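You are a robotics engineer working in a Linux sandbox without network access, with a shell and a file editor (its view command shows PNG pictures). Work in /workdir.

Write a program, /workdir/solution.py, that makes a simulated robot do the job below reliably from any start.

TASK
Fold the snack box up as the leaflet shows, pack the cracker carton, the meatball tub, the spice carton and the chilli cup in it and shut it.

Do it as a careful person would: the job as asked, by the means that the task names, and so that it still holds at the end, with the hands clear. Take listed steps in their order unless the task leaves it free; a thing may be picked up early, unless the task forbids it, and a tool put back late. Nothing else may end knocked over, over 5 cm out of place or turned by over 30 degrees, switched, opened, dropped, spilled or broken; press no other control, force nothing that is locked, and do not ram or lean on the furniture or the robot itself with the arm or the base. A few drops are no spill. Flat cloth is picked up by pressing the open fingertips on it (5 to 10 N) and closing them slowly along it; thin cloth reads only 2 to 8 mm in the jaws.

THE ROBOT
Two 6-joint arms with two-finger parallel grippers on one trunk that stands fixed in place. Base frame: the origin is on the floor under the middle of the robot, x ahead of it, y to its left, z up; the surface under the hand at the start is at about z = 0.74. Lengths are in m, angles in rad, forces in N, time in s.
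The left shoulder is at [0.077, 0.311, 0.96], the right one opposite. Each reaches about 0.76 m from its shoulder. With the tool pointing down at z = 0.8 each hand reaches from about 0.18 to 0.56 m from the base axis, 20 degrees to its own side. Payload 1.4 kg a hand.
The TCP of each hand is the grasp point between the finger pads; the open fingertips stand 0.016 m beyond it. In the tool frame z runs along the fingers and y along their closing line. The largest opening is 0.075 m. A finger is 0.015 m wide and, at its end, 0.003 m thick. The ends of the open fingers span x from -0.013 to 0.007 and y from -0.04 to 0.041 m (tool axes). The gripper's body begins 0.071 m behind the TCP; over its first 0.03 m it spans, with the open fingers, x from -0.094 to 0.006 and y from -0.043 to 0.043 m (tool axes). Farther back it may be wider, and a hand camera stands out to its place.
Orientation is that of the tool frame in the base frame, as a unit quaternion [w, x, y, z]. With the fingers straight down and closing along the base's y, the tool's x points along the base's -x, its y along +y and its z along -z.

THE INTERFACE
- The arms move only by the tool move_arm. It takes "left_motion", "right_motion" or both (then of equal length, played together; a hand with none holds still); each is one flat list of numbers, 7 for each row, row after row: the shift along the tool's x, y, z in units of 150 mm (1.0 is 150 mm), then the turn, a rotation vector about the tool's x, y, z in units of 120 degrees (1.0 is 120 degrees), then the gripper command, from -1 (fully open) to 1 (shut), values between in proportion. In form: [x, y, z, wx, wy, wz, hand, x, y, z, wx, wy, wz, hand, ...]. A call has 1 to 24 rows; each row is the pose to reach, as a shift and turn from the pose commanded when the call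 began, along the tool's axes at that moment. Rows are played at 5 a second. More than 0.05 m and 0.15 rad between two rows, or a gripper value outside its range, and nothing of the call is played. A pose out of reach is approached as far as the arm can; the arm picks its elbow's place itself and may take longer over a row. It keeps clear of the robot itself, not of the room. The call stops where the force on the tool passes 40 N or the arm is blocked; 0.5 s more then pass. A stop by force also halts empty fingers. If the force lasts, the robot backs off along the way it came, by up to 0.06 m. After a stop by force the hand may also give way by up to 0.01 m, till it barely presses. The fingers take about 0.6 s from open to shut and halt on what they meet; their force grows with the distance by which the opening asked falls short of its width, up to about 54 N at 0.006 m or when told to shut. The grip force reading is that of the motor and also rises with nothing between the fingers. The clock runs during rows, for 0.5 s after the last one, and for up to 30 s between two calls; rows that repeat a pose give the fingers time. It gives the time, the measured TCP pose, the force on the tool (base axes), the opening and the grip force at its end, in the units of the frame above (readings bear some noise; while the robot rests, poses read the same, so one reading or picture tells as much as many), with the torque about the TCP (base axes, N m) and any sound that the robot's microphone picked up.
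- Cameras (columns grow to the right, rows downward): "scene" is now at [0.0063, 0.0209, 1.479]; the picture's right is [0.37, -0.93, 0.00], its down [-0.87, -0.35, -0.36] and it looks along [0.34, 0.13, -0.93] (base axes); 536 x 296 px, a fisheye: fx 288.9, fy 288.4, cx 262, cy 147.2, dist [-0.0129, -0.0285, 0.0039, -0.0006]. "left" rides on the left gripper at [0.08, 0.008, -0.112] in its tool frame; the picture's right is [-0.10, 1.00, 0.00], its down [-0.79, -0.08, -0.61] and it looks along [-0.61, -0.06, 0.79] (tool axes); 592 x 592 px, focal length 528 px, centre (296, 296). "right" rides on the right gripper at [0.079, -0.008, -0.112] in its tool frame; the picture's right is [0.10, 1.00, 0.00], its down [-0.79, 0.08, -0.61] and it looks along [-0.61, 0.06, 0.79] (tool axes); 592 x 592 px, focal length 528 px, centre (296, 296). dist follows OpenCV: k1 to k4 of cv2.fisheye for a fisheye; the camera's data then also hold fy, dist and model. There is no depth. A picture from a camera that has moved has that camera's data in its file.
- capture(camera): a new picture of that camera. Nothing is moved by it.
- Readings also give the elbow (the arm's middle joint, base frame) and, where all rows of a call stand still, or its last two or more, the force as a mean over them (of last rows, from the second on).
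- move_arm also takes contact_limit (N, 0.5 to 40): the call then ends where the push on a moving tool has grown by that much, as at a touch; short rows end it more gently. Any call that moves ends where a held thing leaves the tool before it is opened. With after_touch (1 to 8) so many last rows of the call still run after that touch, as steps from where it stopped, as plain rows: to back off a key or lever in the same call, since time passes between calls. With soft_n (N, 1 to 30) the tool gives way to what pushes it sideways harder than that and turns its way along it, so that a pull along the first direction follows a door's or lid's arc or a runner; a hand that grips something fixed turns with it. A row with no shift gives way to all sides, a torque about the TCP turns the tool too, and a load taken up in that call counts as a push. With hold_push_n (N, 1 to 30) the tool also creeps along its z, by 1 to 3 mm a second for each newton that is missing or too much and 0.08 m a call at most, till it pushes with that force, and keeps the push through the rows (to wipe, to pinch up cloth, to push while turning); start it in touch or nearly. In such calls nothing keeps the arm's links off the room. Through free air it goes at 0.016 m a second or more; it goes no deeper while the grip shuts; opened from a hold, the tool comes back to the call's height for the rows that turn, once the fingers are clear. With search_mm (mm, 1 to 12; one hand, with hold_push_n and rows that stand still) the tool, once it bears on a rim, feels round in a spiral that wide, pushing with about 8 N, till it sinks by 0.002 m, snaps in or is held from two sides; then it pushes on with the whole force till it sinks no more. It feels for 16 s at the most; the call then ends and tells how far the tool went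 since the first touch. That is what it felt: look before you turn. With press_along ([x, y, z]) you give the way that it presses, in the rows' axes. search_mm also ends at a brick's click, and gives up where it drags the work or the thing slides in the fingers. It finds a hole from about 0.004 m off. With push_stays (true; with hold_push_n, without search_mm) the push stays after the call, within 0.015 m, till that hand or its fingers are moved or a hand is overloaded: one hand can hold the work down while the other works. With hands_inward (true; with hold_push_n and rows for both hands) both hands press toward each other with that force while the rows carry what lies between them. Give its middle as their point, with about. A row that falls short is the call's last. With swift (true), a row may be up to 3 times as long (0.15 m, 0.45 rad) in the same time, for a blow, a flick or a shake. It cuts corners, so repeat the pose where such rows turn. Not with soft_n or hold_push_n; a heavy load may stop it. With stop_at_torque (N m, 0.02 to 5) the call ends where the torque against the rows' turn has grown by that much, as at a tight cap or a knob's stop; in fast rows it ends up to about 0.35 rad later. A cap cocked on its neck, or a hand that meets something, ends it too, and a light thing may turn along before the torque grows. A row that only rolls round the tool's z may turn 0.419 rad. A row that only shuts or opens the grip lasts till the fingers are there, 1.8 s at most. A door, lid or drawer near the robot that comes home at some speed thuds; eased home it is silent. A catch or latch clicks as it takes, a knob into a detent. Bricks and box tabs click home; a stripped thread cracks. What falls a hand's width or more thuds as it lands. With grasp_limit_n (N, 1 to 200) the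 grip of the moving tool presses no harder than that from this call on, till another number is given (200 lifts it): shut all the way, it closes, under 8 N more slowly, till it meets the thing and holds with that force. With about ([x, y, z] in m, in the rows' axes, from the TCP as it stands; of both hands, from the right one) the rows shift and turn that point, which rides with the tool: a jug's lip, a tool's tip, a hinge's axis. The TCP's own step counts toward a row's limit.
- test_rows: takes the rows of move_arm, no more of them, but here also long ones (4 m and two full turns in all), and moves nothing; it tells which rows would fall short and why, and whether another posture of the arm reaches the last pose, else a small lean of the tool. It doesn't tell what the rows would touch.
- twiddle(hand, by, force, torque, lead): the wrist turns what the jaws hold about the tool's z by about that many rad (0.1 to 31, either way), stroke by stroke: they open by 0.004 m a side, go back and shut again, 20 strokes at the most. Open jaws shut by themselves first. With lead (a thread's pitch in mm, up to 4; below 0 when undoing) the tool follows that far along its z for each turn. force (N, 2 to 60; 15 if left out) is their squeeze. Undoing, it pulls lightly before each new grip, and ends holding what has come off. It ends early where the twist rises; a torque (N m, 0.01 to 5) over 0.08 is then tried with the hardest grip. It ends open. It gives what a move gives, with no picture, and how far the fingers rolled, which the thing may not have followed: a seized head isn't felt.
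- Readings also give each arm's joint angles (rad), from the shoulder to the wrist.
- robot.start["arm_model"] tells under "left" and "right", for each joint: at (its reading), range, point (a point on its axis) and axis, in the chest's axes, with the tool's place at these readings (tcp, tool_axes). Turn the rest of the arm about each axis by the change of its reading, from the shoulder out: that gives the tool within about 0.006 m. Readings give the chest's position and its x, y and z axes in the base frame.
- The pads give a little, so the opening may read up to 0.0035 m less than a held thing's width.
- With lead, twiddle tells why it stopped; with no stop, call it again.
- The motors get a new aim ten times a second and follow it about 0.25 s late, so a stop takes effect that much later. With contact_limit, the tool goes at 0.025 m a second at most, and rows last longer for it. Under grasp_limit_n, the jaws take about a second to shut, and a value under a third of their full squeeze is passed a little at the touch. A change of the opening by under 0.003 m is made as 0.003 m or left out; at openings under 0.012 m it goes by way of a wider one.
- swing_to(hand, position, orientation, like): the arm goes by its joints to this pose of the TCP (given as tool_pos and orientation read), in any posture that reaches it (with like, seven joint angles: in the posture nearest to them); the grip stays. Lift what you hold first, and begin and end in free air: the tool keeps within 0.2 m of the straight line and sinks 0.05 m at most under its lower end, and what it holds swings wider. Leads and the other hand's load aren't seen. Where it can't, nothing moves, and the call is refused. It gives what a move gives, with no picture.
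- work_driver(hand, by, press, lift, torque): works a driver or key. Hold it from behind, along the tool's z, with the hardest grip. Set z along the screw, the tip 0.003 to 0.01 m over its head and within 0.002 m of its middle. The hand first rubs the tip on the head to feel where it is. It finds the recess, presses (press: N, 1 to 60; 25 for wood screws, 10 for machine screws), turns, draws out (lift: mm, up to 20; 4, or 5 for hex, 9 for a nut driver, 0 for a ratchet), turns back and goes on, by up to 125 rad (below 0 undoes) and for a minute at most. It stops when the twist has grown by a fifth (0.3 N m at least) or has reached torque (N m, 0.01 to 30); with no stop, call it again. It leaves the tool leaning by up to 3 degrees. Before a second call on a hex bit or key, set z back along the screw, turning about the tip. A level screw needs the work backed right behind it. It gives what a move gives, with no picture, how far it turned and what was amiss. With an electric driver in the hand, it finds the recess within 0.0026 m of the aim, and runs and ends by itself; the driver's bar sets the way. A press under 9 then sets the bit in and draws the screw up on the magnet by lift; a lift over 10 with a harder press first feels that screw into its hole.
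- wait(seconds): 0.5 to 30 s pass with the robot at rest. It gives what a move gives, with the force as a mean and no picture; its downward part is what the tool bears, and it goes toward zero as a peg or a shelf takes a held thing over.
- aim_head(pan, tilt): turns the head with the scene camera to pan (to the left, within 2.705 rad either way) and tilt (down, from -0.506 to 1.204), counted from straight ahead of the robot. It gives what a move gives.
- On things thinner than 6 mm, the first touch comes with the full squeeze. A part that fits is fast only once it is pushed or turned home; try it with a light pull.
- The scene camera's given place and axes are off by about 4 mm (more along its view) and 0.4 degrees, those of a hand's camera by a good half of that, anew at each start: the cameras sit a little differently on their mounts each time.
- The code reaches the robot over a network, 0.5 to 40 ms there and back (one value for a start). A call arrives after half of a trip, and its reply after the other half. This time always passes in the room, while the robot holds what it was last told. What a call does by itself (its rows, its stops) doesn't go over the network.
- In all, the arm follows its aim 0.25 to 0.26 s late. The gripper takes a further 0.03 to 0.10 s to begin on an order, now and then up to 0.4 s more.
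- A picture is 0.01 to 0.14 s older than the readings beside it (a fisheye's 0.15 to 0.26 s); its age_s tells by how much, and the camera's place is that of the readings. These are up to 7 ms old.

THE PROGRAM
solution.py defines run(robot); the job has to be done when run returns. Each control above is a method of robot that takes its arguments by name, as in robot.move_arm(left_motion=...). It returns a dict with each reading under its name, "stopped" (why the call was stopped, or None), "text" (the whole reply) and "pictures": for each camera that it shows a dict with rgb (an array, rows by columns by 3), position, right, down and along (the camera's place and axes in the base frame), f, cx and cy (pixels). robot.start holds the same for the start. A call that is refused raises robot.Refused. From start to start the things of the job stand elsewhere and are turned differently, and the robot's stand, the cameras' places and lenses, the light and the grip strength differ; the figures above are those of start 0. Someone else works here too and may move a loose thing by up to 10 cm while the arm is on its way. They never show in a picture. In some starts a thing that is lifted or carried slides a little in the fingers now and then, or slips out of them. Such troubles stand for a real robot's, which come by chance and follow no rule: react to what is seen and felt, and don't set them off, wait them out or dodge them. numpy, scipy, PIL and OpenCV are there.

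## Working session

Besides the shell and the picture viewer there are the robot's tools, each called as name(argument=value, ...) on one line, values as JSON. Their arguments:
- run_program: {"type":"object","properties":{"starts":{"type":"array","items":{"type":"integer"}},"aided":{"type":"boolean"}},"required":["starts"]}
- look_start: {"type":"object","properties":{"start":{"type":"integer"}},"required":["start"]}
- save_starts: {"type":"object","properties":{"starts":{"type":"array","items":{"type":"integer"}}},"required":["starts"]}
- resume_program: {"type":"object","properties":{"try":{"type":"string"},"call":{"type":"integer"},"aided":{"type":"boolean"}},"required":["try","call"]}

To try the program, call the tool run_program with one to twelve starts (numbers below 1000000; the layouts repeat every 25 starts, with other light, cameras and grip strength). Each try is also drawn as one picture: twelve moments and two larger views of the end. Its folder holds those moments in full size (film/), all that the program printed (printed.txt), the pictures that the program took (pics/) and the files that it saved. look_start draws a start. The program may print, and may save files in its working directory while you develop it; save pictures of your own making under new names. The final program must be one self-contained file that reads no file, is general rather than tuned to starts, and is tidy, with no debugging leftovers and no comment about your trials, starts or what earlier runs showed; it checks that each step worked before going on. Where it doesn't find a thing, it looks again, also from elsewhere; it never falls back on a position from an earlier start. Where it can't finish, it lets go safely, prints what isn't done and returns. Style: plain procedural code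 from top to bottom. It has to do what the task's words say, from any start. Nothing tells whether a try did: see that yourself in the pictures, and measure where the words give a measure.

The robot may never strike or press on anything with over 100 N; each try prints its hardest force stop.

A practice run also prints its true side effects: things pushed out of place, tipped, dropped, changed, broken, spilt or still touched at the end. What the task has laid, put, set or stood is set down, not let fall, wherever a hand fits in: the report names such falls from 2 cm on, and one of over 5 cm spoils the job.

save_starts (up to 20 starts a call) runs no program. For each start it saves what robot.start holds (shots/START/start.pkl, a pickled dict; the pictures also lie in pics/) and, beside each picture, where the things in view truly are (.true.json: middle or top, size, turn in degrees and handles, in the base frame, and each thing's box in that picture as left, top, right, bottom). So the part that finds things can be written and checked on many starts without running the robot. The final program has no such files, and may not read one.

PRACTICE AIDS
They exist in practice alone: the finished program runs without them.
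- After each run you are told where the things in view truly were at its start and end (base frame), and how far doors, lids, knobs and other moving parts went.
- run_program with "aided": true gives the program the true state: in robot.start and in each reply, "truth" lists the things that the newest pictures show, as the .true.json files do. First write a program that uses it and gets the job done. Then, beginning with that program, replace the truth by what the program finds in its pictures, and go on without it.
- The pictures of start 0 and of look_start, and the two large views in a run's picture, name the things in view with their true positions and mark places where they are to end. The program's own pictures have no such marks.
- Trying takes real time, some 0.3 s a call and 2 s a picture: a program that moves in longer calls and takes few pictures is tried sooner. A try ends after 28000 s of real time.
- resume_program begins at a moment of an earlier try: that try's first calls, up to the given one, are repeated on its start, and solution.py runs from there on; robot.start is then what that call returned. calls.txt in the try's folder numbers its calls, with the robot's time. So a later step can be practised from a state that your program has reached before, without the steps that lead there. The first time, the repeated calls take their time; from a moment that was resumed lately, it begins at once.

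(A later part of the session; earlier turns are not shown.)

```bash
cd /workdir && cat src/c_route.py src/d_see.py
```

```text
# ------------------------------------------------------------------ routes through free air

FINGER_BALLS = vec([0, 11, 6], [0, -5, 7], [-13, -5, 7], [-3, -28, 9], [-30, -28, 9],
                   [-5, -55, 12], [-30, -55, 12], [-58, -55, 12])  # tool x, z and radius
HAND_BALLS = vec(*[[x, y, -88, 22] for x in (-12, -44, -76) for y in (-48, 0, 48)],
                 [-44, 0, -125, 38], [-44, 0, -165, 42], [40, 0, -115, 14], [82, 0, -115, 24])
BALL_GROUPS = [np.arange(*span) for span in ((0, 8), (8, 16), (16, 27), (27, 29), (29, 32), (31, 36), (35, 37))]
ROOM = 18  # that a route keeps from everything


def arm_balls(hand, q, width, true=False):
    """Middles and radii of balls that fill the fingers, the hand, its camera and the arm."""
    points, _, frames, tcp, axes = links(hand, q)
    if true:
        tcp, axes = true_pose(hand, q)
    x, z, radius = FINGER_BALLS.T
    local = np.vstack([np.c_[x, s * (width / 2 + radius - 4), z, radius] for s in (1, -1)] + [HAND_BALLS])
    arm = [points[4] + 58 * frames[3][0][:, 2], points[4], *np.linspace(points[3], points[2], 5), points[1]]
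    return np.vstack([tcp + local[:, :3] @ axes.T, arm]), np.r_[local[:, 3], [45] * len(arm)]


def card_points(spacing=10):
    """Points all over the box as it stands, in the base frame."""
    grid = np.mgrid[-140:141:spacing, -325:187:spacing].reshape(2, -1).T
    points = []
    for name, (turn, shift) in panel_frames(S["angles"]).items():
        outline = np.float32(PANELS[name][3])
        rim = np.linspace(outline, np.roll(outline, 1, 0), 16).reshape(-1, 2)
        flat = np.vstack([rim, grid[((grid > outline.min(0)) & (grid < outline.max(0) - 4)).all(1)]])
        points.append(np.c_[flat, np.ones(len(flat))] @ turn.T + shift)
    return from_box(np.vstack(points))


def room_around(hand, width):
    """A function that tells how far the arm, at some joint angles, stays from everything known."""
    other = HANDS[hand == "left"]
    others, sizes = arm_balls(other, joints_for(other, S["aim"][other]), read_width(other))
    things = KDTree(np.vstack([*S["things"].values(), card_points()]))

    def room(q):
        middles, radii = arm_balls(hand, q, width)
        upper_arm, middles, radii = np.linspace(*middles[-2:], 8), middles[:-1], radii[:-1]
        x, y, z = middles.T
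        plate = np.linalg.norm(np.maximum(0, [x - 161, abs(y) - 467, 798 - z, z - 859]), axis=0)
        post = np.hypot(np.maximum(0, np.hypot(x - 67, abs(y) - 300) - 53), np.maximum(0, z - 978))
        arms = (np.linalg.norm(middles[:, None] - others, axis=2) - sizes).min(1) - 10
        own = np.linalg.norm(middles[:29, None] - upper_arm, axis=2).min(1) - 45 - radii[:29]
        return min(own.min(), (np.min([things.query(middles)[0], z - TABLE, plate, post, arms], axis=0) - radii).min())

    return room


def joint_steps(first, last, size):
    count = 1 + int(np.linalg.norm((last - first) * vec(1.4, 1.4, 1.2, 1, 1, 1)) / size)
    return np.linspace(first, last, count + 1)[1:]


def route(hand, first, last, width):
    """Joint angles by way of which the arm gets from first to last without touching anything, or None."""
    room = room_around(hand, width)
    ends = [(q, room(q) - 2) for q in (first, last)]

    def free(a, b):
        return all(room(q) > min([ROOM] + [near + 25 * np.linalg.norm(q - end) for end, near in ends])
                   for q in joint_steps(a, b, 0.04)[::-1])

    def backed(q, by):
        tcp, axes = links(hand, q)[3:]
        return np.clip(joints_at(hand, tcp + by * unit(Z - axes[:, 2]), axes), JOINT_LOW + 0.1, JOINT_HIGH - 0.1)

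    if free(first, last):
        return [last]
    chance, trees = np.random.default_rng(0), ([[first]], [[last]])
    for attempt in range(600):
        tree, facing_tree = trees[attempt % 2], trees[1 - attempt % 2]
        chain = tree[0] if attempt < 6 else tree[chance.integers(len(tree))]
        q = backed(chain[-1], 50 * (1 + attempt // 2) if attempt < 6 else 30) + (attempt >= 6) * chance.normal(0, 0.22, 6)
        if (q > JOINT_LOW + 0.08).all() and (q < JOINT_HIGH - 0.08).all() and q[2] > 0.5 and free(chain[-1], q):
            tree.append(chain + [q])
            nearest = min(facing_tree, key=lambda c: np.linalg.norm(c[-1] - q))
            if free(q, nearest[-1]):
                return (chain + [q] + nearest[::-1])[::1 - 2 * (attempt % 2)][1:]
    return None


def swing(hand, goal, rest=0):
    """Go round everything to an aim in free air; the grip stays."""
    now, q = S["aim"][hand], joints_for(hand, S["aim"][hand])
    stations = route(hand, q, joints_for(hand, goal), read_width(hand))
    if stations is None:
        raise Trouble("no free way for the " + hand + " hand")
    way = []
    for first, last in zip([q] + stations, stations):
        for q in joint_steps(first, last, 0.14):
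            tcp, axes = true_pose(hand, q)
            way.append(aim(tcp + FINGER_END * axes[:, 2], axes, now["width"], squeeze=now["squeeze"]))
        way.append(way[-1])
    return play({hand: way[:-1] + way[-1:] * rest})


# ------------------------------------------------------------------ cameras


def picture_pose(picture):
    axes = Rotation.from_matrix(np.c_[picture["right"], picture["down"], picture["along"]]).as_matrix()
    return 1000 * vec(*picture["position"]), axes


def view_of(camera, picture):
    """A picture with its colours balanced, and with where the arms were when it was taken."""
    rgb = cv2.GaussianBlur(picture["rgb"].astype(np.float32), (0, 0), 0.6 if camera == "scene" else 0.8)
    coarse = cv2.blur(rgb, (7, 7))[::7, ::7].reshape(-1, 3) + 1
    cast = np.log(coarse[coarse[:, 1] > 40] / coarse[coarse[:, 1] > 40, 1:2])
    warmth = cast[:, 0] - cast[:, 2]
    rgb /= np.exp(np.median(cast[warmth < np.percentile(warmth, 5) + 0.15], axis=0)).astype(np.float32)
    place, axes = picture_pose(picture)
    view = {"camera": camera, "lens": picture, "rgb": rgb, "warm": rgb[..., 0] - rgb[..., 2], "pose": (place, axes),
            "nudge": np.zeros(6)}
    if camera in HANDS:
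        offset, turn = S["mount"][camera]
        view["q"] = joints_at(camera, place - axes @ turn.T @ offset, axes @ turn.T)
    view["clear"] = clear_of_arms(view, rgb.shape[:2])
    return view


def snap(camera):
    return view_of(camera, call("capture", camera=camera)["pictures"][camera])


def camera_pose(view):
    if view["camera"] in HANDS:
        tcp, tool = true_pose(view["camera"], view["q"])
        offset, turn = S["mount"][view["camera"]]
        place, axes = tcp + tool @ offset, tool @ turn
    else:
        place, axes = view["pose"]
    slip = S["errors"][view["camera"]][18:24] + view["nudge"]
    return place + axes @ slip[:3], axes @ spin(slip[3:])


def project(view, points):
    """Pixel places of points of the base frame."""
    (place, axes), lens = camera_pose(view), view["lens"]
    ray = (points - place) @ axes
    flat = ray[..., :2] / np.maximum(ray[..., 2:], 1)
    if "dist" in lens:
        angle = np.arctan(np.linalg.norm(flat, axis=-1, keepdims=True))
        flat = unit(flat) * angle * np.polyval([*lens["dist"][::-1], 1], angle**2)
    return flat * [lens["f"], lens.get("fy", lens["f"])] + [lens["cx"] - 0.5, lens["cy"] - 0.5]


def sample(image, pixels):
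    pixels = np.float32(pixels)
    return cv2.remap(image, pixels[..., 0], pixels[..., 1], cv2.INTER_LINEAR)


def clear_of_arms(view, size):
    """The picture's pixels that show no arm."""
    (place, axes), f = camera_pose(view), view["lens"]["f"]
    clear = np.ones(size, np.uint8)
    for hand in HANDS:
        own = hand == view["camera"]
        middles, radii = arm_balls(hand, view["q"] if own else read_joints(hand), OPEN if own else read_width(hand), true=True)
        clear[int(0.78 * size[0]):] *= not own
        for part in BALL_GROUPS:
            seen = part[((middles[part] - place) @ axes[:, 2] > radii[part] + 10)]
            rims = middles[seen, None] + radii[seen, None, None] * (CIRCLE @ axes.T)
            if len(seen):
                cv2.fillConvexPoly(clear, cv2.convexHull(np.int32(project(view, rims).reshape(-1, 2).clip(-5000, 5000))), 0)
    return cv2.erode(clear, np.ones((int(f / 50),) * 2), borderValue=0)


def top_view(view, image, height=0):
    """The image as it lies on a level plane at this height over the table; rows go with x and columns with y."""
    return sample(image, project(view, TOP_GRID + (TABLE + height) * Z))


def in_top_view(points):
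    return (points[..., :2] - TOP_GRID[0, 0, :2]) / TOP_STEP


CIRCLE = vec(*[heading(degrees) for degrees in range(0, 360, 30)])
TOP_STEP = 3
TOP_GRID = np.moveaxis(np.mgrid[0:960:TOP_STEP, -840:660:TOP_STEP, 0:1], 0, -1)[:, :, 0].astype(float)


# ------------------------------------------------------------------ seeing the box

SLOTS = [[(s * 32, 72), (s * 68.6, 72), (s * 68.6, 76.5), (s * 32, 76.5)][::s] for s in (1, -1)]
MAP_ORIGIN = vec(-150, -335)
LEEWAY = (0.6, 0.0015)


def blank_map():
    """The flat blank in half millimetres: each panel's number, or -1."""
    chart = np.full((1060, 600), -1, np.int8)
    for number, outline in [*enumerate(panel[3] for panel in PANELS.values()), *[(-1, slot) for slot in SLOTS]]:
        cv2.fillPoly(chart, [np.int32(32 * (vec(*outline) - MAP_ORIGIN))], number, shift=4)
    return chart


def panel_at(points):
    column, row = np.moveaxis(np.int32(np.clip(2 * (points[..., :2] - MAP_ORIGIN) + 0.5, 0, [599, 1059])), -1, 0)
    return BLANK[row, column]


def rim_points():
    """Points along the panels' outlines: their panel, place, outward direction and whether the edge is a cut one."""
    rows = []
    for number, outline in [*enumerate(panel[3] for panel in PANELS.values()), *[(0, slot) for slot in SLOTS]]:
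        for a, b in zip(vec(*outline), np.roll(outline, -1, 0)):
            length, (x, y) = np.linalg.norm(b - a), unit(b - a)
            for t in np.linspace(2, length - 2, int(length / 4)) * (length >= 8):
                rows.append([number, *(a + t * vec(x, y)), 0, -y, x, 0])
    numbers, places, outward = np.int32(rows)[:, 0], vec(*rows)[:, 1:4], vec(*rows)[:, 4:]
    return numbers, places, outward, panel_at(places + 1.5 * outward) < 0


BLANK = blank_map()
RIM_PANEL, RIM, RIM_OUT, RIM_CUT = rim_points()


def placed_panels():
    """Turns and shifts that take the flat blank's points into the base frame, by panel number."""
    turns, shifts = zip(*panel_frames(S["angles"]).values())
    return rot(Z, S["box"][2]) @ np.array(turns), from_box(shifts)


def placed(panels, numbers, points):
    return np.einsum("nij,nj->ni", panels[0][numbers], points) + panels[1][numbers]


def first_hit(panels, eye, points):
    """The panel that the line of sight through each point meets first (or -1), and how far beyond the point."""
    turns, shifts = panels
    start = np.einsum("pi,pij->pj", eye - shifts, turns)[:, None]
    rays = unit(points - eye) @ turns
    far = (1 + np.sign(start[..., 2] - 1) - start[..., 2]) / (rays[..., 2] + 1e-9)
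    far[(far < 0) | (panel_at(start + far[..., None] * rays) != np.arange(len(turns))[:, None])] = np.inf
    return np.where(np.isinf(far.min(0)), -1, far.argmin(0)), far.min(0) - np.linalg.norm(points - eye, axis=1)


def card_edges(view):
    """The rim points at which this view should show card beside a dark cut or beside no card."""
    panels, eye = placed_panels(), camera_pose(view)[0]
    turns = panels[0][RIM_PANEL]
    local = np.einsum("ni,nij->nj", eye - panels[1][RIM_PANEL], turns) - RIM
    flat = RIM + 2 * Z * (local[:, 2:] > 1)
    points, out = placed(panels, RIM_PANEL, flat), np.einsum("nij,nj->ni", turns, RIM_OUT)
    pixels = project(view, points)
    along = unit(project(view, points + np.cross(out, turns[:, :, 2])) - pixels)
    normals = along[:, ::-1] * [1, -1]
    scale = ((project(view, points + out) - pixels) * normals).sum(1)
    thick = abs(((project(view, points + 2 * turns[:, :, 2]) - pixels) * normals).sum(1))
    inward = out * (2.5 / np.maximum(abs(scale), 0.01))[:, None]
    inner, (outer, beyond) = first_hit(panels, eye, points - inward)[0], first_hit(panels, eye, points + inward)
    dark = RIM_CUT & ((local * RIM_OUT).sum(1) > 0) & (thick > 1.5) & (first_hit(panels, eye, points)[1] > -2)
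    keep = (inner == RIM_PANEL) & ((outer < 0) | dark) & (sample(view["clear"], pixels[None])[0] > 0)
    return RIM_PANEL[keep], flat[keep], pixels[keep], (normals * np.sign(scale)[:, None])[keep]


def find_steps(image, pixels, normals, reach):
    """Where, within reach along each normal, the image falls most steeply, and whether it falls enough."""
    if not len(pixels):
        return pixels, np.zeros(0, bool)
    offsets = np.arange(-reach - 2, reach + 2.1, 0.5)
    spots = pixels[:, None] + offsets[:, None] * normals[:, None]
    profile = sum(sample(image, spots + aside * normals[:, None, ::-1] * [1, -1]) for aside in (-1.5, 0, 1.5)) / 3
    fall = profile[:, 1:-5] - profile[:, 5:-1]
    peaks = (fall[:, 1:-1] >= fall[:, :-2]) & (fall[:, 1:-1] > fall[:, 2:])
    worth = peaks * np.minimum(fall[:, 1:-1], 0.7 * fall.max(1, keepdims=True)) / (1 + (offsets[4:-4] / reach)**2)
    rows, best = np.arange(len(pixels)), worth.argmax(1)
    before, peak, after = (fall[rows, best + i] for i in range(3))
    offset = offsets[4:-4][best] + 0.25 * np.clip((before - after) / np.minimum(before - 2 * peak + after, -1e-3), -2, 2)
    return pixels + offset[:, None] * normals, peaks[rows, best] & (peak > np.maximum(5, 0.22 * profile[rows, best + 1]))


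def misfit_of(view, numbers, flat, spots, normals):
    return lambda: ((project(view, placed(placed_panels(), numbers, flat)) - spots) * normals).sum(1)


def match_card(view, reach):
    """Pair the box's expected edges with those in the picture; returns what tells how far they lie apart."""
    numbers, flat, pixels, normals = card_edges(view)
    spots, found = find_steps(view["warm"], pixels, normals, max(1.5, reach * (0.4 if view["camera"] == "scene" else 1)))
    view["support"] = numbers, found
    return misfit_of(view, numbers[found], flat[found], spots[found], normals[found])


def own_knobs(view, leeway):
    """A view's camera may be off by itself, by about the leeway in mm and rad."""
    return [(view["nudge"], i, 0, leeway[i // 3]) for i in range(6)]


def slopes_of(misfit, knobs):
    """The misfit, and how it changes when each knob (holder, key, expected value, spread) is turned by its spread."""
    now, slopes = misfit(), []
    for holder, key, _, spread in knobs:
        holder[key] += spread / 1000
        slopes.append(1000 * (misfit() - now))
        holder[key] -= spread / 1000
    return now, np.array(slopes)


def adjust(views, knobs, reaches, match=match_card, leeway=LEEWAY):
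    """Turn the knobs till the model's edges lie on those of the views."""
    shared = len(knobs)
    knobs = knobs + [knob for view in views for knob in own_knobs(view, leeway)]
    for reach in reaches:
        misfits = [match(view, reach) for view in views]
        for _ in range(2):
            weight, pull = np.eye(len(knobs)), vec(*[(usual - holder[key]) / spread for holder, key, usual, spread in knobs])
            for number, misfit in enumerate(misfits):
                own = np.r_[:shared, shared + 6 * number + np.arange(6)]
                now, slopes = slopes_of(misfit, [knobs[i] for i in own])
                trusted = slopes / (1 + (4 * now / reach)**2) / (reach / 2)**2
                weight[np.ix_(own, own)] += trusted @ slopes.T
                pull[own] -= trusted @ now
            for (holder, key, _, spread), change in zip(knobs, np.linalg.solve(weight, pull)):
                holder[key] += spread * change


def card_mask(view):
    red, green, blue = np.moveaxis(view["rgb"] + 3, -1, 0)
    return (red > 1.25 * blue) & (red < 2.6 * blue) & (green > 0.66 * red) & (green > 1.08 * blue) & (red > 35)


def search_box(view, yaws, within=1000):
    """The place and yaw at which the box, folded as it is, covers the card in this view best, and how well."""
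    evidence = top_view(view, view["clear"] * np.where(card_mask(view), 1, -1).astype(np.float32))
    evidence, eye, was = np.pad(evidence, 125), camera_pose(view)[0], S["box"]
    allowed, results = np.linalg.norm(TOP_GRID[..., :2] - was[:2], axis=-1) < within, []
    for yaw in yaws:
        S["box"] = vec(*was[:2], yaw)
        panels, shape = placed_panels(), np.zeros((251, 251), np.float32)
        for number, (_, _, _, outline) in enumerate(PANELS.values()):
            corners = placed(panels, [number] * len(outline), np.c_[outline, np.ones(len(outline))])
            shadow = eye + (corners - eye) * (TABLE - eye[2]) / (corners[:, 2:] - eye[2])
            cv2.fillPoly(shape, [np.int32(16 * ((shadow[:, 1::-1] - was[1::-1]) / TOP_STEP + 125))], 1, shift=4)
        cover = np.where(allowed, cv2.matchTemplate(evidence, shape, cv2.TM_CCORR), -np.inf)
        results.append((cover.max(), cover.max() / shape.sum(), *TOP_GRID[np.unravel_index(cover.argmax(), cover.shape)][:2], yaw))
    S["box"] = was
    return vec(*max(results)[2:]), max(results)[1]
```

```bash
cd /workdir && cat src/e_look.py src/f_survey.py old/src/d_fold.py tools/off.py
```

```text
# ------------------------------------------------------------------ looking

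USUAL_ERRORS = vec(0, 0.005, 0, 0.035, 0, 0, 0, 0.0005, 0.002, 0.009, 0.009, 0, *[0] * 12)
ERROR_SPREAD = vec(*[0.02] * 3, *[0.04] * 3, 1e-6, 0.002, 0.003, 0.012, 0.015, 0.01, *[10] * 3, *[0.012] * 3, *[2.5] * 3, *[0.004] * 3)
PARKED = {"left": aim([250, 500, 980], lean(225, 15, -90), OPEN), "right": aim([200, -600, 980], lean(115, 15, -90), OPEN)}


def set_jaws(hand, width, force=None):
    limit = {"grasp_limit_n": force} if force else {}
    move(hand, [dict(S["aim"][hand], width=width, squeeze=0)], rest=2, **limit)


def outlooks(hand, targets, count, far):
    """Aims in free air from which the hand's camera sees one of the targets steeply from above."""
    chance, room, goals = np.random.default_rng(S.setdefault("looks", 0)), room_around(hand, OPEN), []
    offset, turn = S["mount"][hand]
    S["looks"] += 1
    for _ in range(4000):
        axes = lean(*chance.uniform([0, 0, 0], [360, 50, 360]))
        sight = axes @ turn @ unit(vec(0, -0.2, 1))
        goal = aim(chance.choice(targets) - chance.uniform(*far) * sight + axes @ (FINGER_END * Z - offset), axes, OPEN)
        if sight[2] < -0.64 and spare(hand, goal) > 0.2 and room(joints_for(hand, goal)) > 35:
            goals.append(goal)
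            if len(goals) == count:
                break
    return goals


def telling_views(hand, goals, knobs, count, haste):
    """Those of the aims whose pictures together tell most about the knobs, in a short round."""
    news, q, known, chosen = [], joints_for(hand, S["aim"][hand]), np.eye(len(knobs)), []
    for goal in goals:
        view = {"camera": hand, "lens": S["lens"][hand], "q": joints_for(hand, goal), "nudge": np.zeros(6)}
        view["clear"] = clear_of_arms(view, (int(2 * view["lens"]["cy"]), int(2 * view["lens"]["cx"])))
        slopes = slopes_of(misfit_of(view, *card_edges(view)), knobs + own_knobs(view, LEEWAY))[1] / 3
        shared, own = slopes[:-6], slopes[-6:]
        news.append((shared @ shared.T - shared @ own.T @ np.linalg.solve(own @ own.T + np.eye(6), own @ shared.T), view["q"], goal))
    for _ in range(min(count, len(news))):
        gains = [np.linalg.slogdet(known + told)[1] - haste * np.linalg.norm(place - q) for told, place, _ in news]
        chosen.append(news.pop(np.argmax(gains)))
        known = known + chosen[-1][0]
    while chosen:
        _, q, goal = chosen.pop(np.argmin([np.linalg.norm(place - q) for _, place, _ in chosen]))
        yield goal


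def snap_from(hand, goal):
    """A view from this aim, or None where the arm doesn't get there."""
    if read_width(hand) < OPEN - 3:
        set_jaws(hand, OPEN)
    try:
        if swing(hand, goal, rest=3) is None:
            return snap(hand)
    except Trouble:
        return None


def support(views, panels=tuple(PANELS)):
    """How many of the panels' edge points the views show where they are expected, and how many they should show."""
    for view in views:
        match_card(view, 3)
    numbers, found = (np.concatenate(part) for part in zip(*[view["support"] for view in views]))
    among = np.isin(numbers, [list(PANELS).index(name) for name in panels])
    return found[among].sum(), among.sum()


def register(view):
    """Find by how much the camera of this view is off, the box's place being known. Tells whether that worked."""
    seeming, (place, axes) = search_box(view, S["box"][2] + np.arange(-8, 9, 2), 60)[0], camera_pose(view)
    turn = rot(Z, S["box"][2] - seeming[2])
    moved = turn @ (place - [*seeming[:2], 0]) + [*S["box"][:2], 0]
    view["nudge"][:] = *((moved - place) @ axes), *unspin(axes.T @ turn @ axes)
    adjust([view], [], (20, 14, 8, 5, 3), leeway=(15, 0.05))
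    found, expected = support([view])
    return found > max(40, 0.7 * expected)


def calibrate(hand):
    """Learn where the hand truly is, and how its joints drag, from views of the flat blank."""
    errors, views, drags = S["errors"][hand], [], []
    errors[:] = USUAL_ERRORS
    knobs = [(errors, i, USUAL_ERRORS[i], ERROR_SPREAD[i]) for i in range(24)]
    for _ in range(3):
        for goal in telling_views(hand, outlooks(hand, card_points(), 70, (200, 330)), knobs, 11 - len(views), 0):
            view = snap_from(hand, goal)
            if view and register(view):
                views.append(view)
                drags.append((joints_at(hand, *S["sent"][hand]) - view["q"]) * S["sense"][hand])
                adjust(views, knobs, (4,))
        if len(views) >= 9:
            adjust(views, knobs, (3, 2))
            S["lag"][hand] = np.clip(np.median(drags, axis=0), 0, 3 * USUAL_LAG)
            return views
    raise Trouble("the " + hand + " hand's camera does not show the blank well enough")


# ------------------------------------------------------------------ the surroundings

LEAFLET = vec(193, 420, 265)  # how far it leans back, its width and its height
BOARD_TOP = 9


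def brightness(view):
    return np.log(view["rgb"].mean(2) + 10)


def find_table_edge(view):
    """The x from which on the table lies: the farthest line across the top view at which the brightness steps."""
    image = top_view(view, np.where(view["clear"] & ~card_mask(view), brightness(view), np.nan).astype(np.float32))
    steps_seen = [0]
    for slope in np.linspace(-0.06, 0.06, 13):
        sheared = cv2.warpAffine(image, np.float32([[1, 0, 0], [slope, 1, -200 * slope]]), image.shape[::-1])[:130, 100:380]
        step = sheared[2:] - sheared[:-2]
        strong = np.maximum((step > 0.08).sum(1), (step < -0.08).sum(1)) > np.maximum(40, 0.7 * np.isfinite(step).sum(1))
        steps_seen += list(TOP_STEP * np.flatnonzero(strong))
    return max(steps_seen)


def leaflet_points(x, y, yaw, across, up):
    return vec(x, y, TABLE) + np.stack([up, across, up], -1) * LEAFLET @ rot(Z, yaw).T


def find_leaflet(view):
    """Points all over the leaflet: the leaning sheet whose rim is brighter than what lies beside it."""
    image, best = np.where(view["clear"], brightness(view), np.nan).astype(np.float32), (-np.inf,)
    run, ends = np.linspace(0.02, 0.98, 16), np.ones(16)
    across, up = np.r_[run - 0.5, -ends / 2, ends / 2], np.r_[0 * ends, run * 0.8, run * 0.8]
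    inward = np.r_[0 * ends, ends, -ends] * 0.015, np.r_[ends, 0 * ends, 0 * ends] * 0.02
    places = np.mgrid[480:840:5, -540:160:6, 0:1].reshape(3, -1, 1).transpose(1, 2, 0)
    for yaw in range(-36, 37, 2):
        inner, outer = (sample(image, project(view, places + leaflet_points(0, 0, yaw, across + s * inward[0], up + s * inward[1])))
                        for s in (1, -1))
        scores = np.nan_to_num(np.clip(inner - outer, -0.15, 0.15) - 0.04).sum(1)
        best = max(best, (scores.max(), *places[scores.argmax(), 0, :2], yaw))
    return leaflet_points(*best[1:], *np.mgrid[-0.5:0.51:0.025, 0:1.01:0.025].reshape(2, -1))


def board_mask(view):
    red, green, blue = np.moveaxis(view["rgb"] + 3, -1, 0)
    return (green > 2.2 * blue) & (red > green) & (red < 1.7 * green)


def find_board(view):
    """The outline of the yellow board that the goods stand on."""
    yellow = top_view(view, np.uint8(board_mask(view)), BOARD_TOP)
    _, labels, sizes, _ = cv2.connectedComponentsWithStats(cv2.morphologyEx(yellow, cv2.MORPH_OPEN, np.ones((2, 2))))
    if len(sizes) < 2:
        raise Trouble("the goods' board is not in view")
    return cv2.boxPoints(cv2.minAreaRect(np.float32(TOP_GRID[labels == 1 + sizes[1:, 4].argmax(), :2])))


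# ------------------------------------------------------------------ pressing and sliding


def press(hand, spot, axes, force, width=0, height=2):
    """From above the spot (box frame), come down on it lightly and then bear on it."""
    move(hand, [at([*spot, height + 15], axes, width)])
    move(hand, [at([*spot, height - 1], axes, width), at([*spot, height], axes, width, 0, (0, 0, -force))], step=6)


def lift_off(hand, by=30):
    """Take the load off where the fingertips stand, then raise them."""
    goal = S["aim"][hand]
    tip = read_tip(hand, goal["finger"])
    move(hand, [aim(tip + up * Z, goal["axes"], goal["width"], goal["finger"]) for up in (0, 4, by)], step=15)


def slide(hands, origin, yaw):
    """Slide the box to a new place under the hands that bear on it."""
    first, first_yaw = S["box"]
    held = {hand: (to_box(read_tip(hand)) * [1, 1, 0] + [0, 0, 2], S["aim"][hand]) for hand in hands}
    count = 2 + int(max(np.linalg.norm(origin - first), 4 * abs(yaw - first_yaw)) / 10)
    ways = {hand: [] for hand in hands}
    for t in np.arange(1, count + 1) / count:
        S["box"] = first + t * (origin - first), first_yaw + t * (yaw - first_yaw)
        for hand, (spot, goal) in held.items():
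            ways[hand].append(dict(goal, tip=from_box(spot)))
    work(ways)
"offline helpers"
import sys,glob,pickle,json,os,time
sys.path[:0]=['/workdir/tools']
for _f in sorted(glob.glob('/workdir/src/*.py')): exec(compile(open(_f).read(),_f,'exec'),globals())
from dv import load,grid,save
np.set_printoptions(precision=1,suppress=True,linewidth=200)
class Fake:
    class Refused(Exception): pass
    def __init__(s,st): s.start=st
    def __getattr__(s,a): return lambda **k:{}
def shot(n):
    st=pickle.load(open(f'/workdir/shots/{n}/start.pkl','rb')); S.clear(); begin(Fake(st)); T={}
    for f in glob.glob(f'/workdir/shots/{n}/pics/*.true.json'):
        for x in json.load(open(f))['things']: T[x['name']]=x
    return st,T
def tbox(T): b=T['snack box']; return vec(b['centre'][0]*1000,b['centre'][1]*1000,wrap(b['yaw']-180))
def draw(view,reach=3,size=500,crop=None):
    im=np.clip(view['rgb']*(0.6+0.4*view['clear'][...,None]),0,255); im=(255*(im/255)**0.7).astype(np.uint8)
    n,f,p,nn=card_edges(view); sp,ok=find_steps(view['warm'],p,nn,reach if view['camera']!='scene' else 1.5)
    o=np.zeros(2); w=592
    if view['camera']=='scene':
        w=crop or 220; o=np.clip(project(view,from_box([0,-60,0]))-w/2,0,[536-w,296-w]).astype(int); im=im[o[1]:o[1]+w,o[0]:o[0]+w]
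    k=size/w; im=cv2.resize(im,(size,size),interpolation=cv2.INTER_CUBIC if k>1 else cv2.INTER_AREA)
    for q,g in zip(p,ok): cv2.circle(im,tuple(np.int32(16*((q-o+.5)*k-.5))),16,(0,255,0) if g else (255,0,0),-1,cv2.LINE_AA,4)
    return im
```

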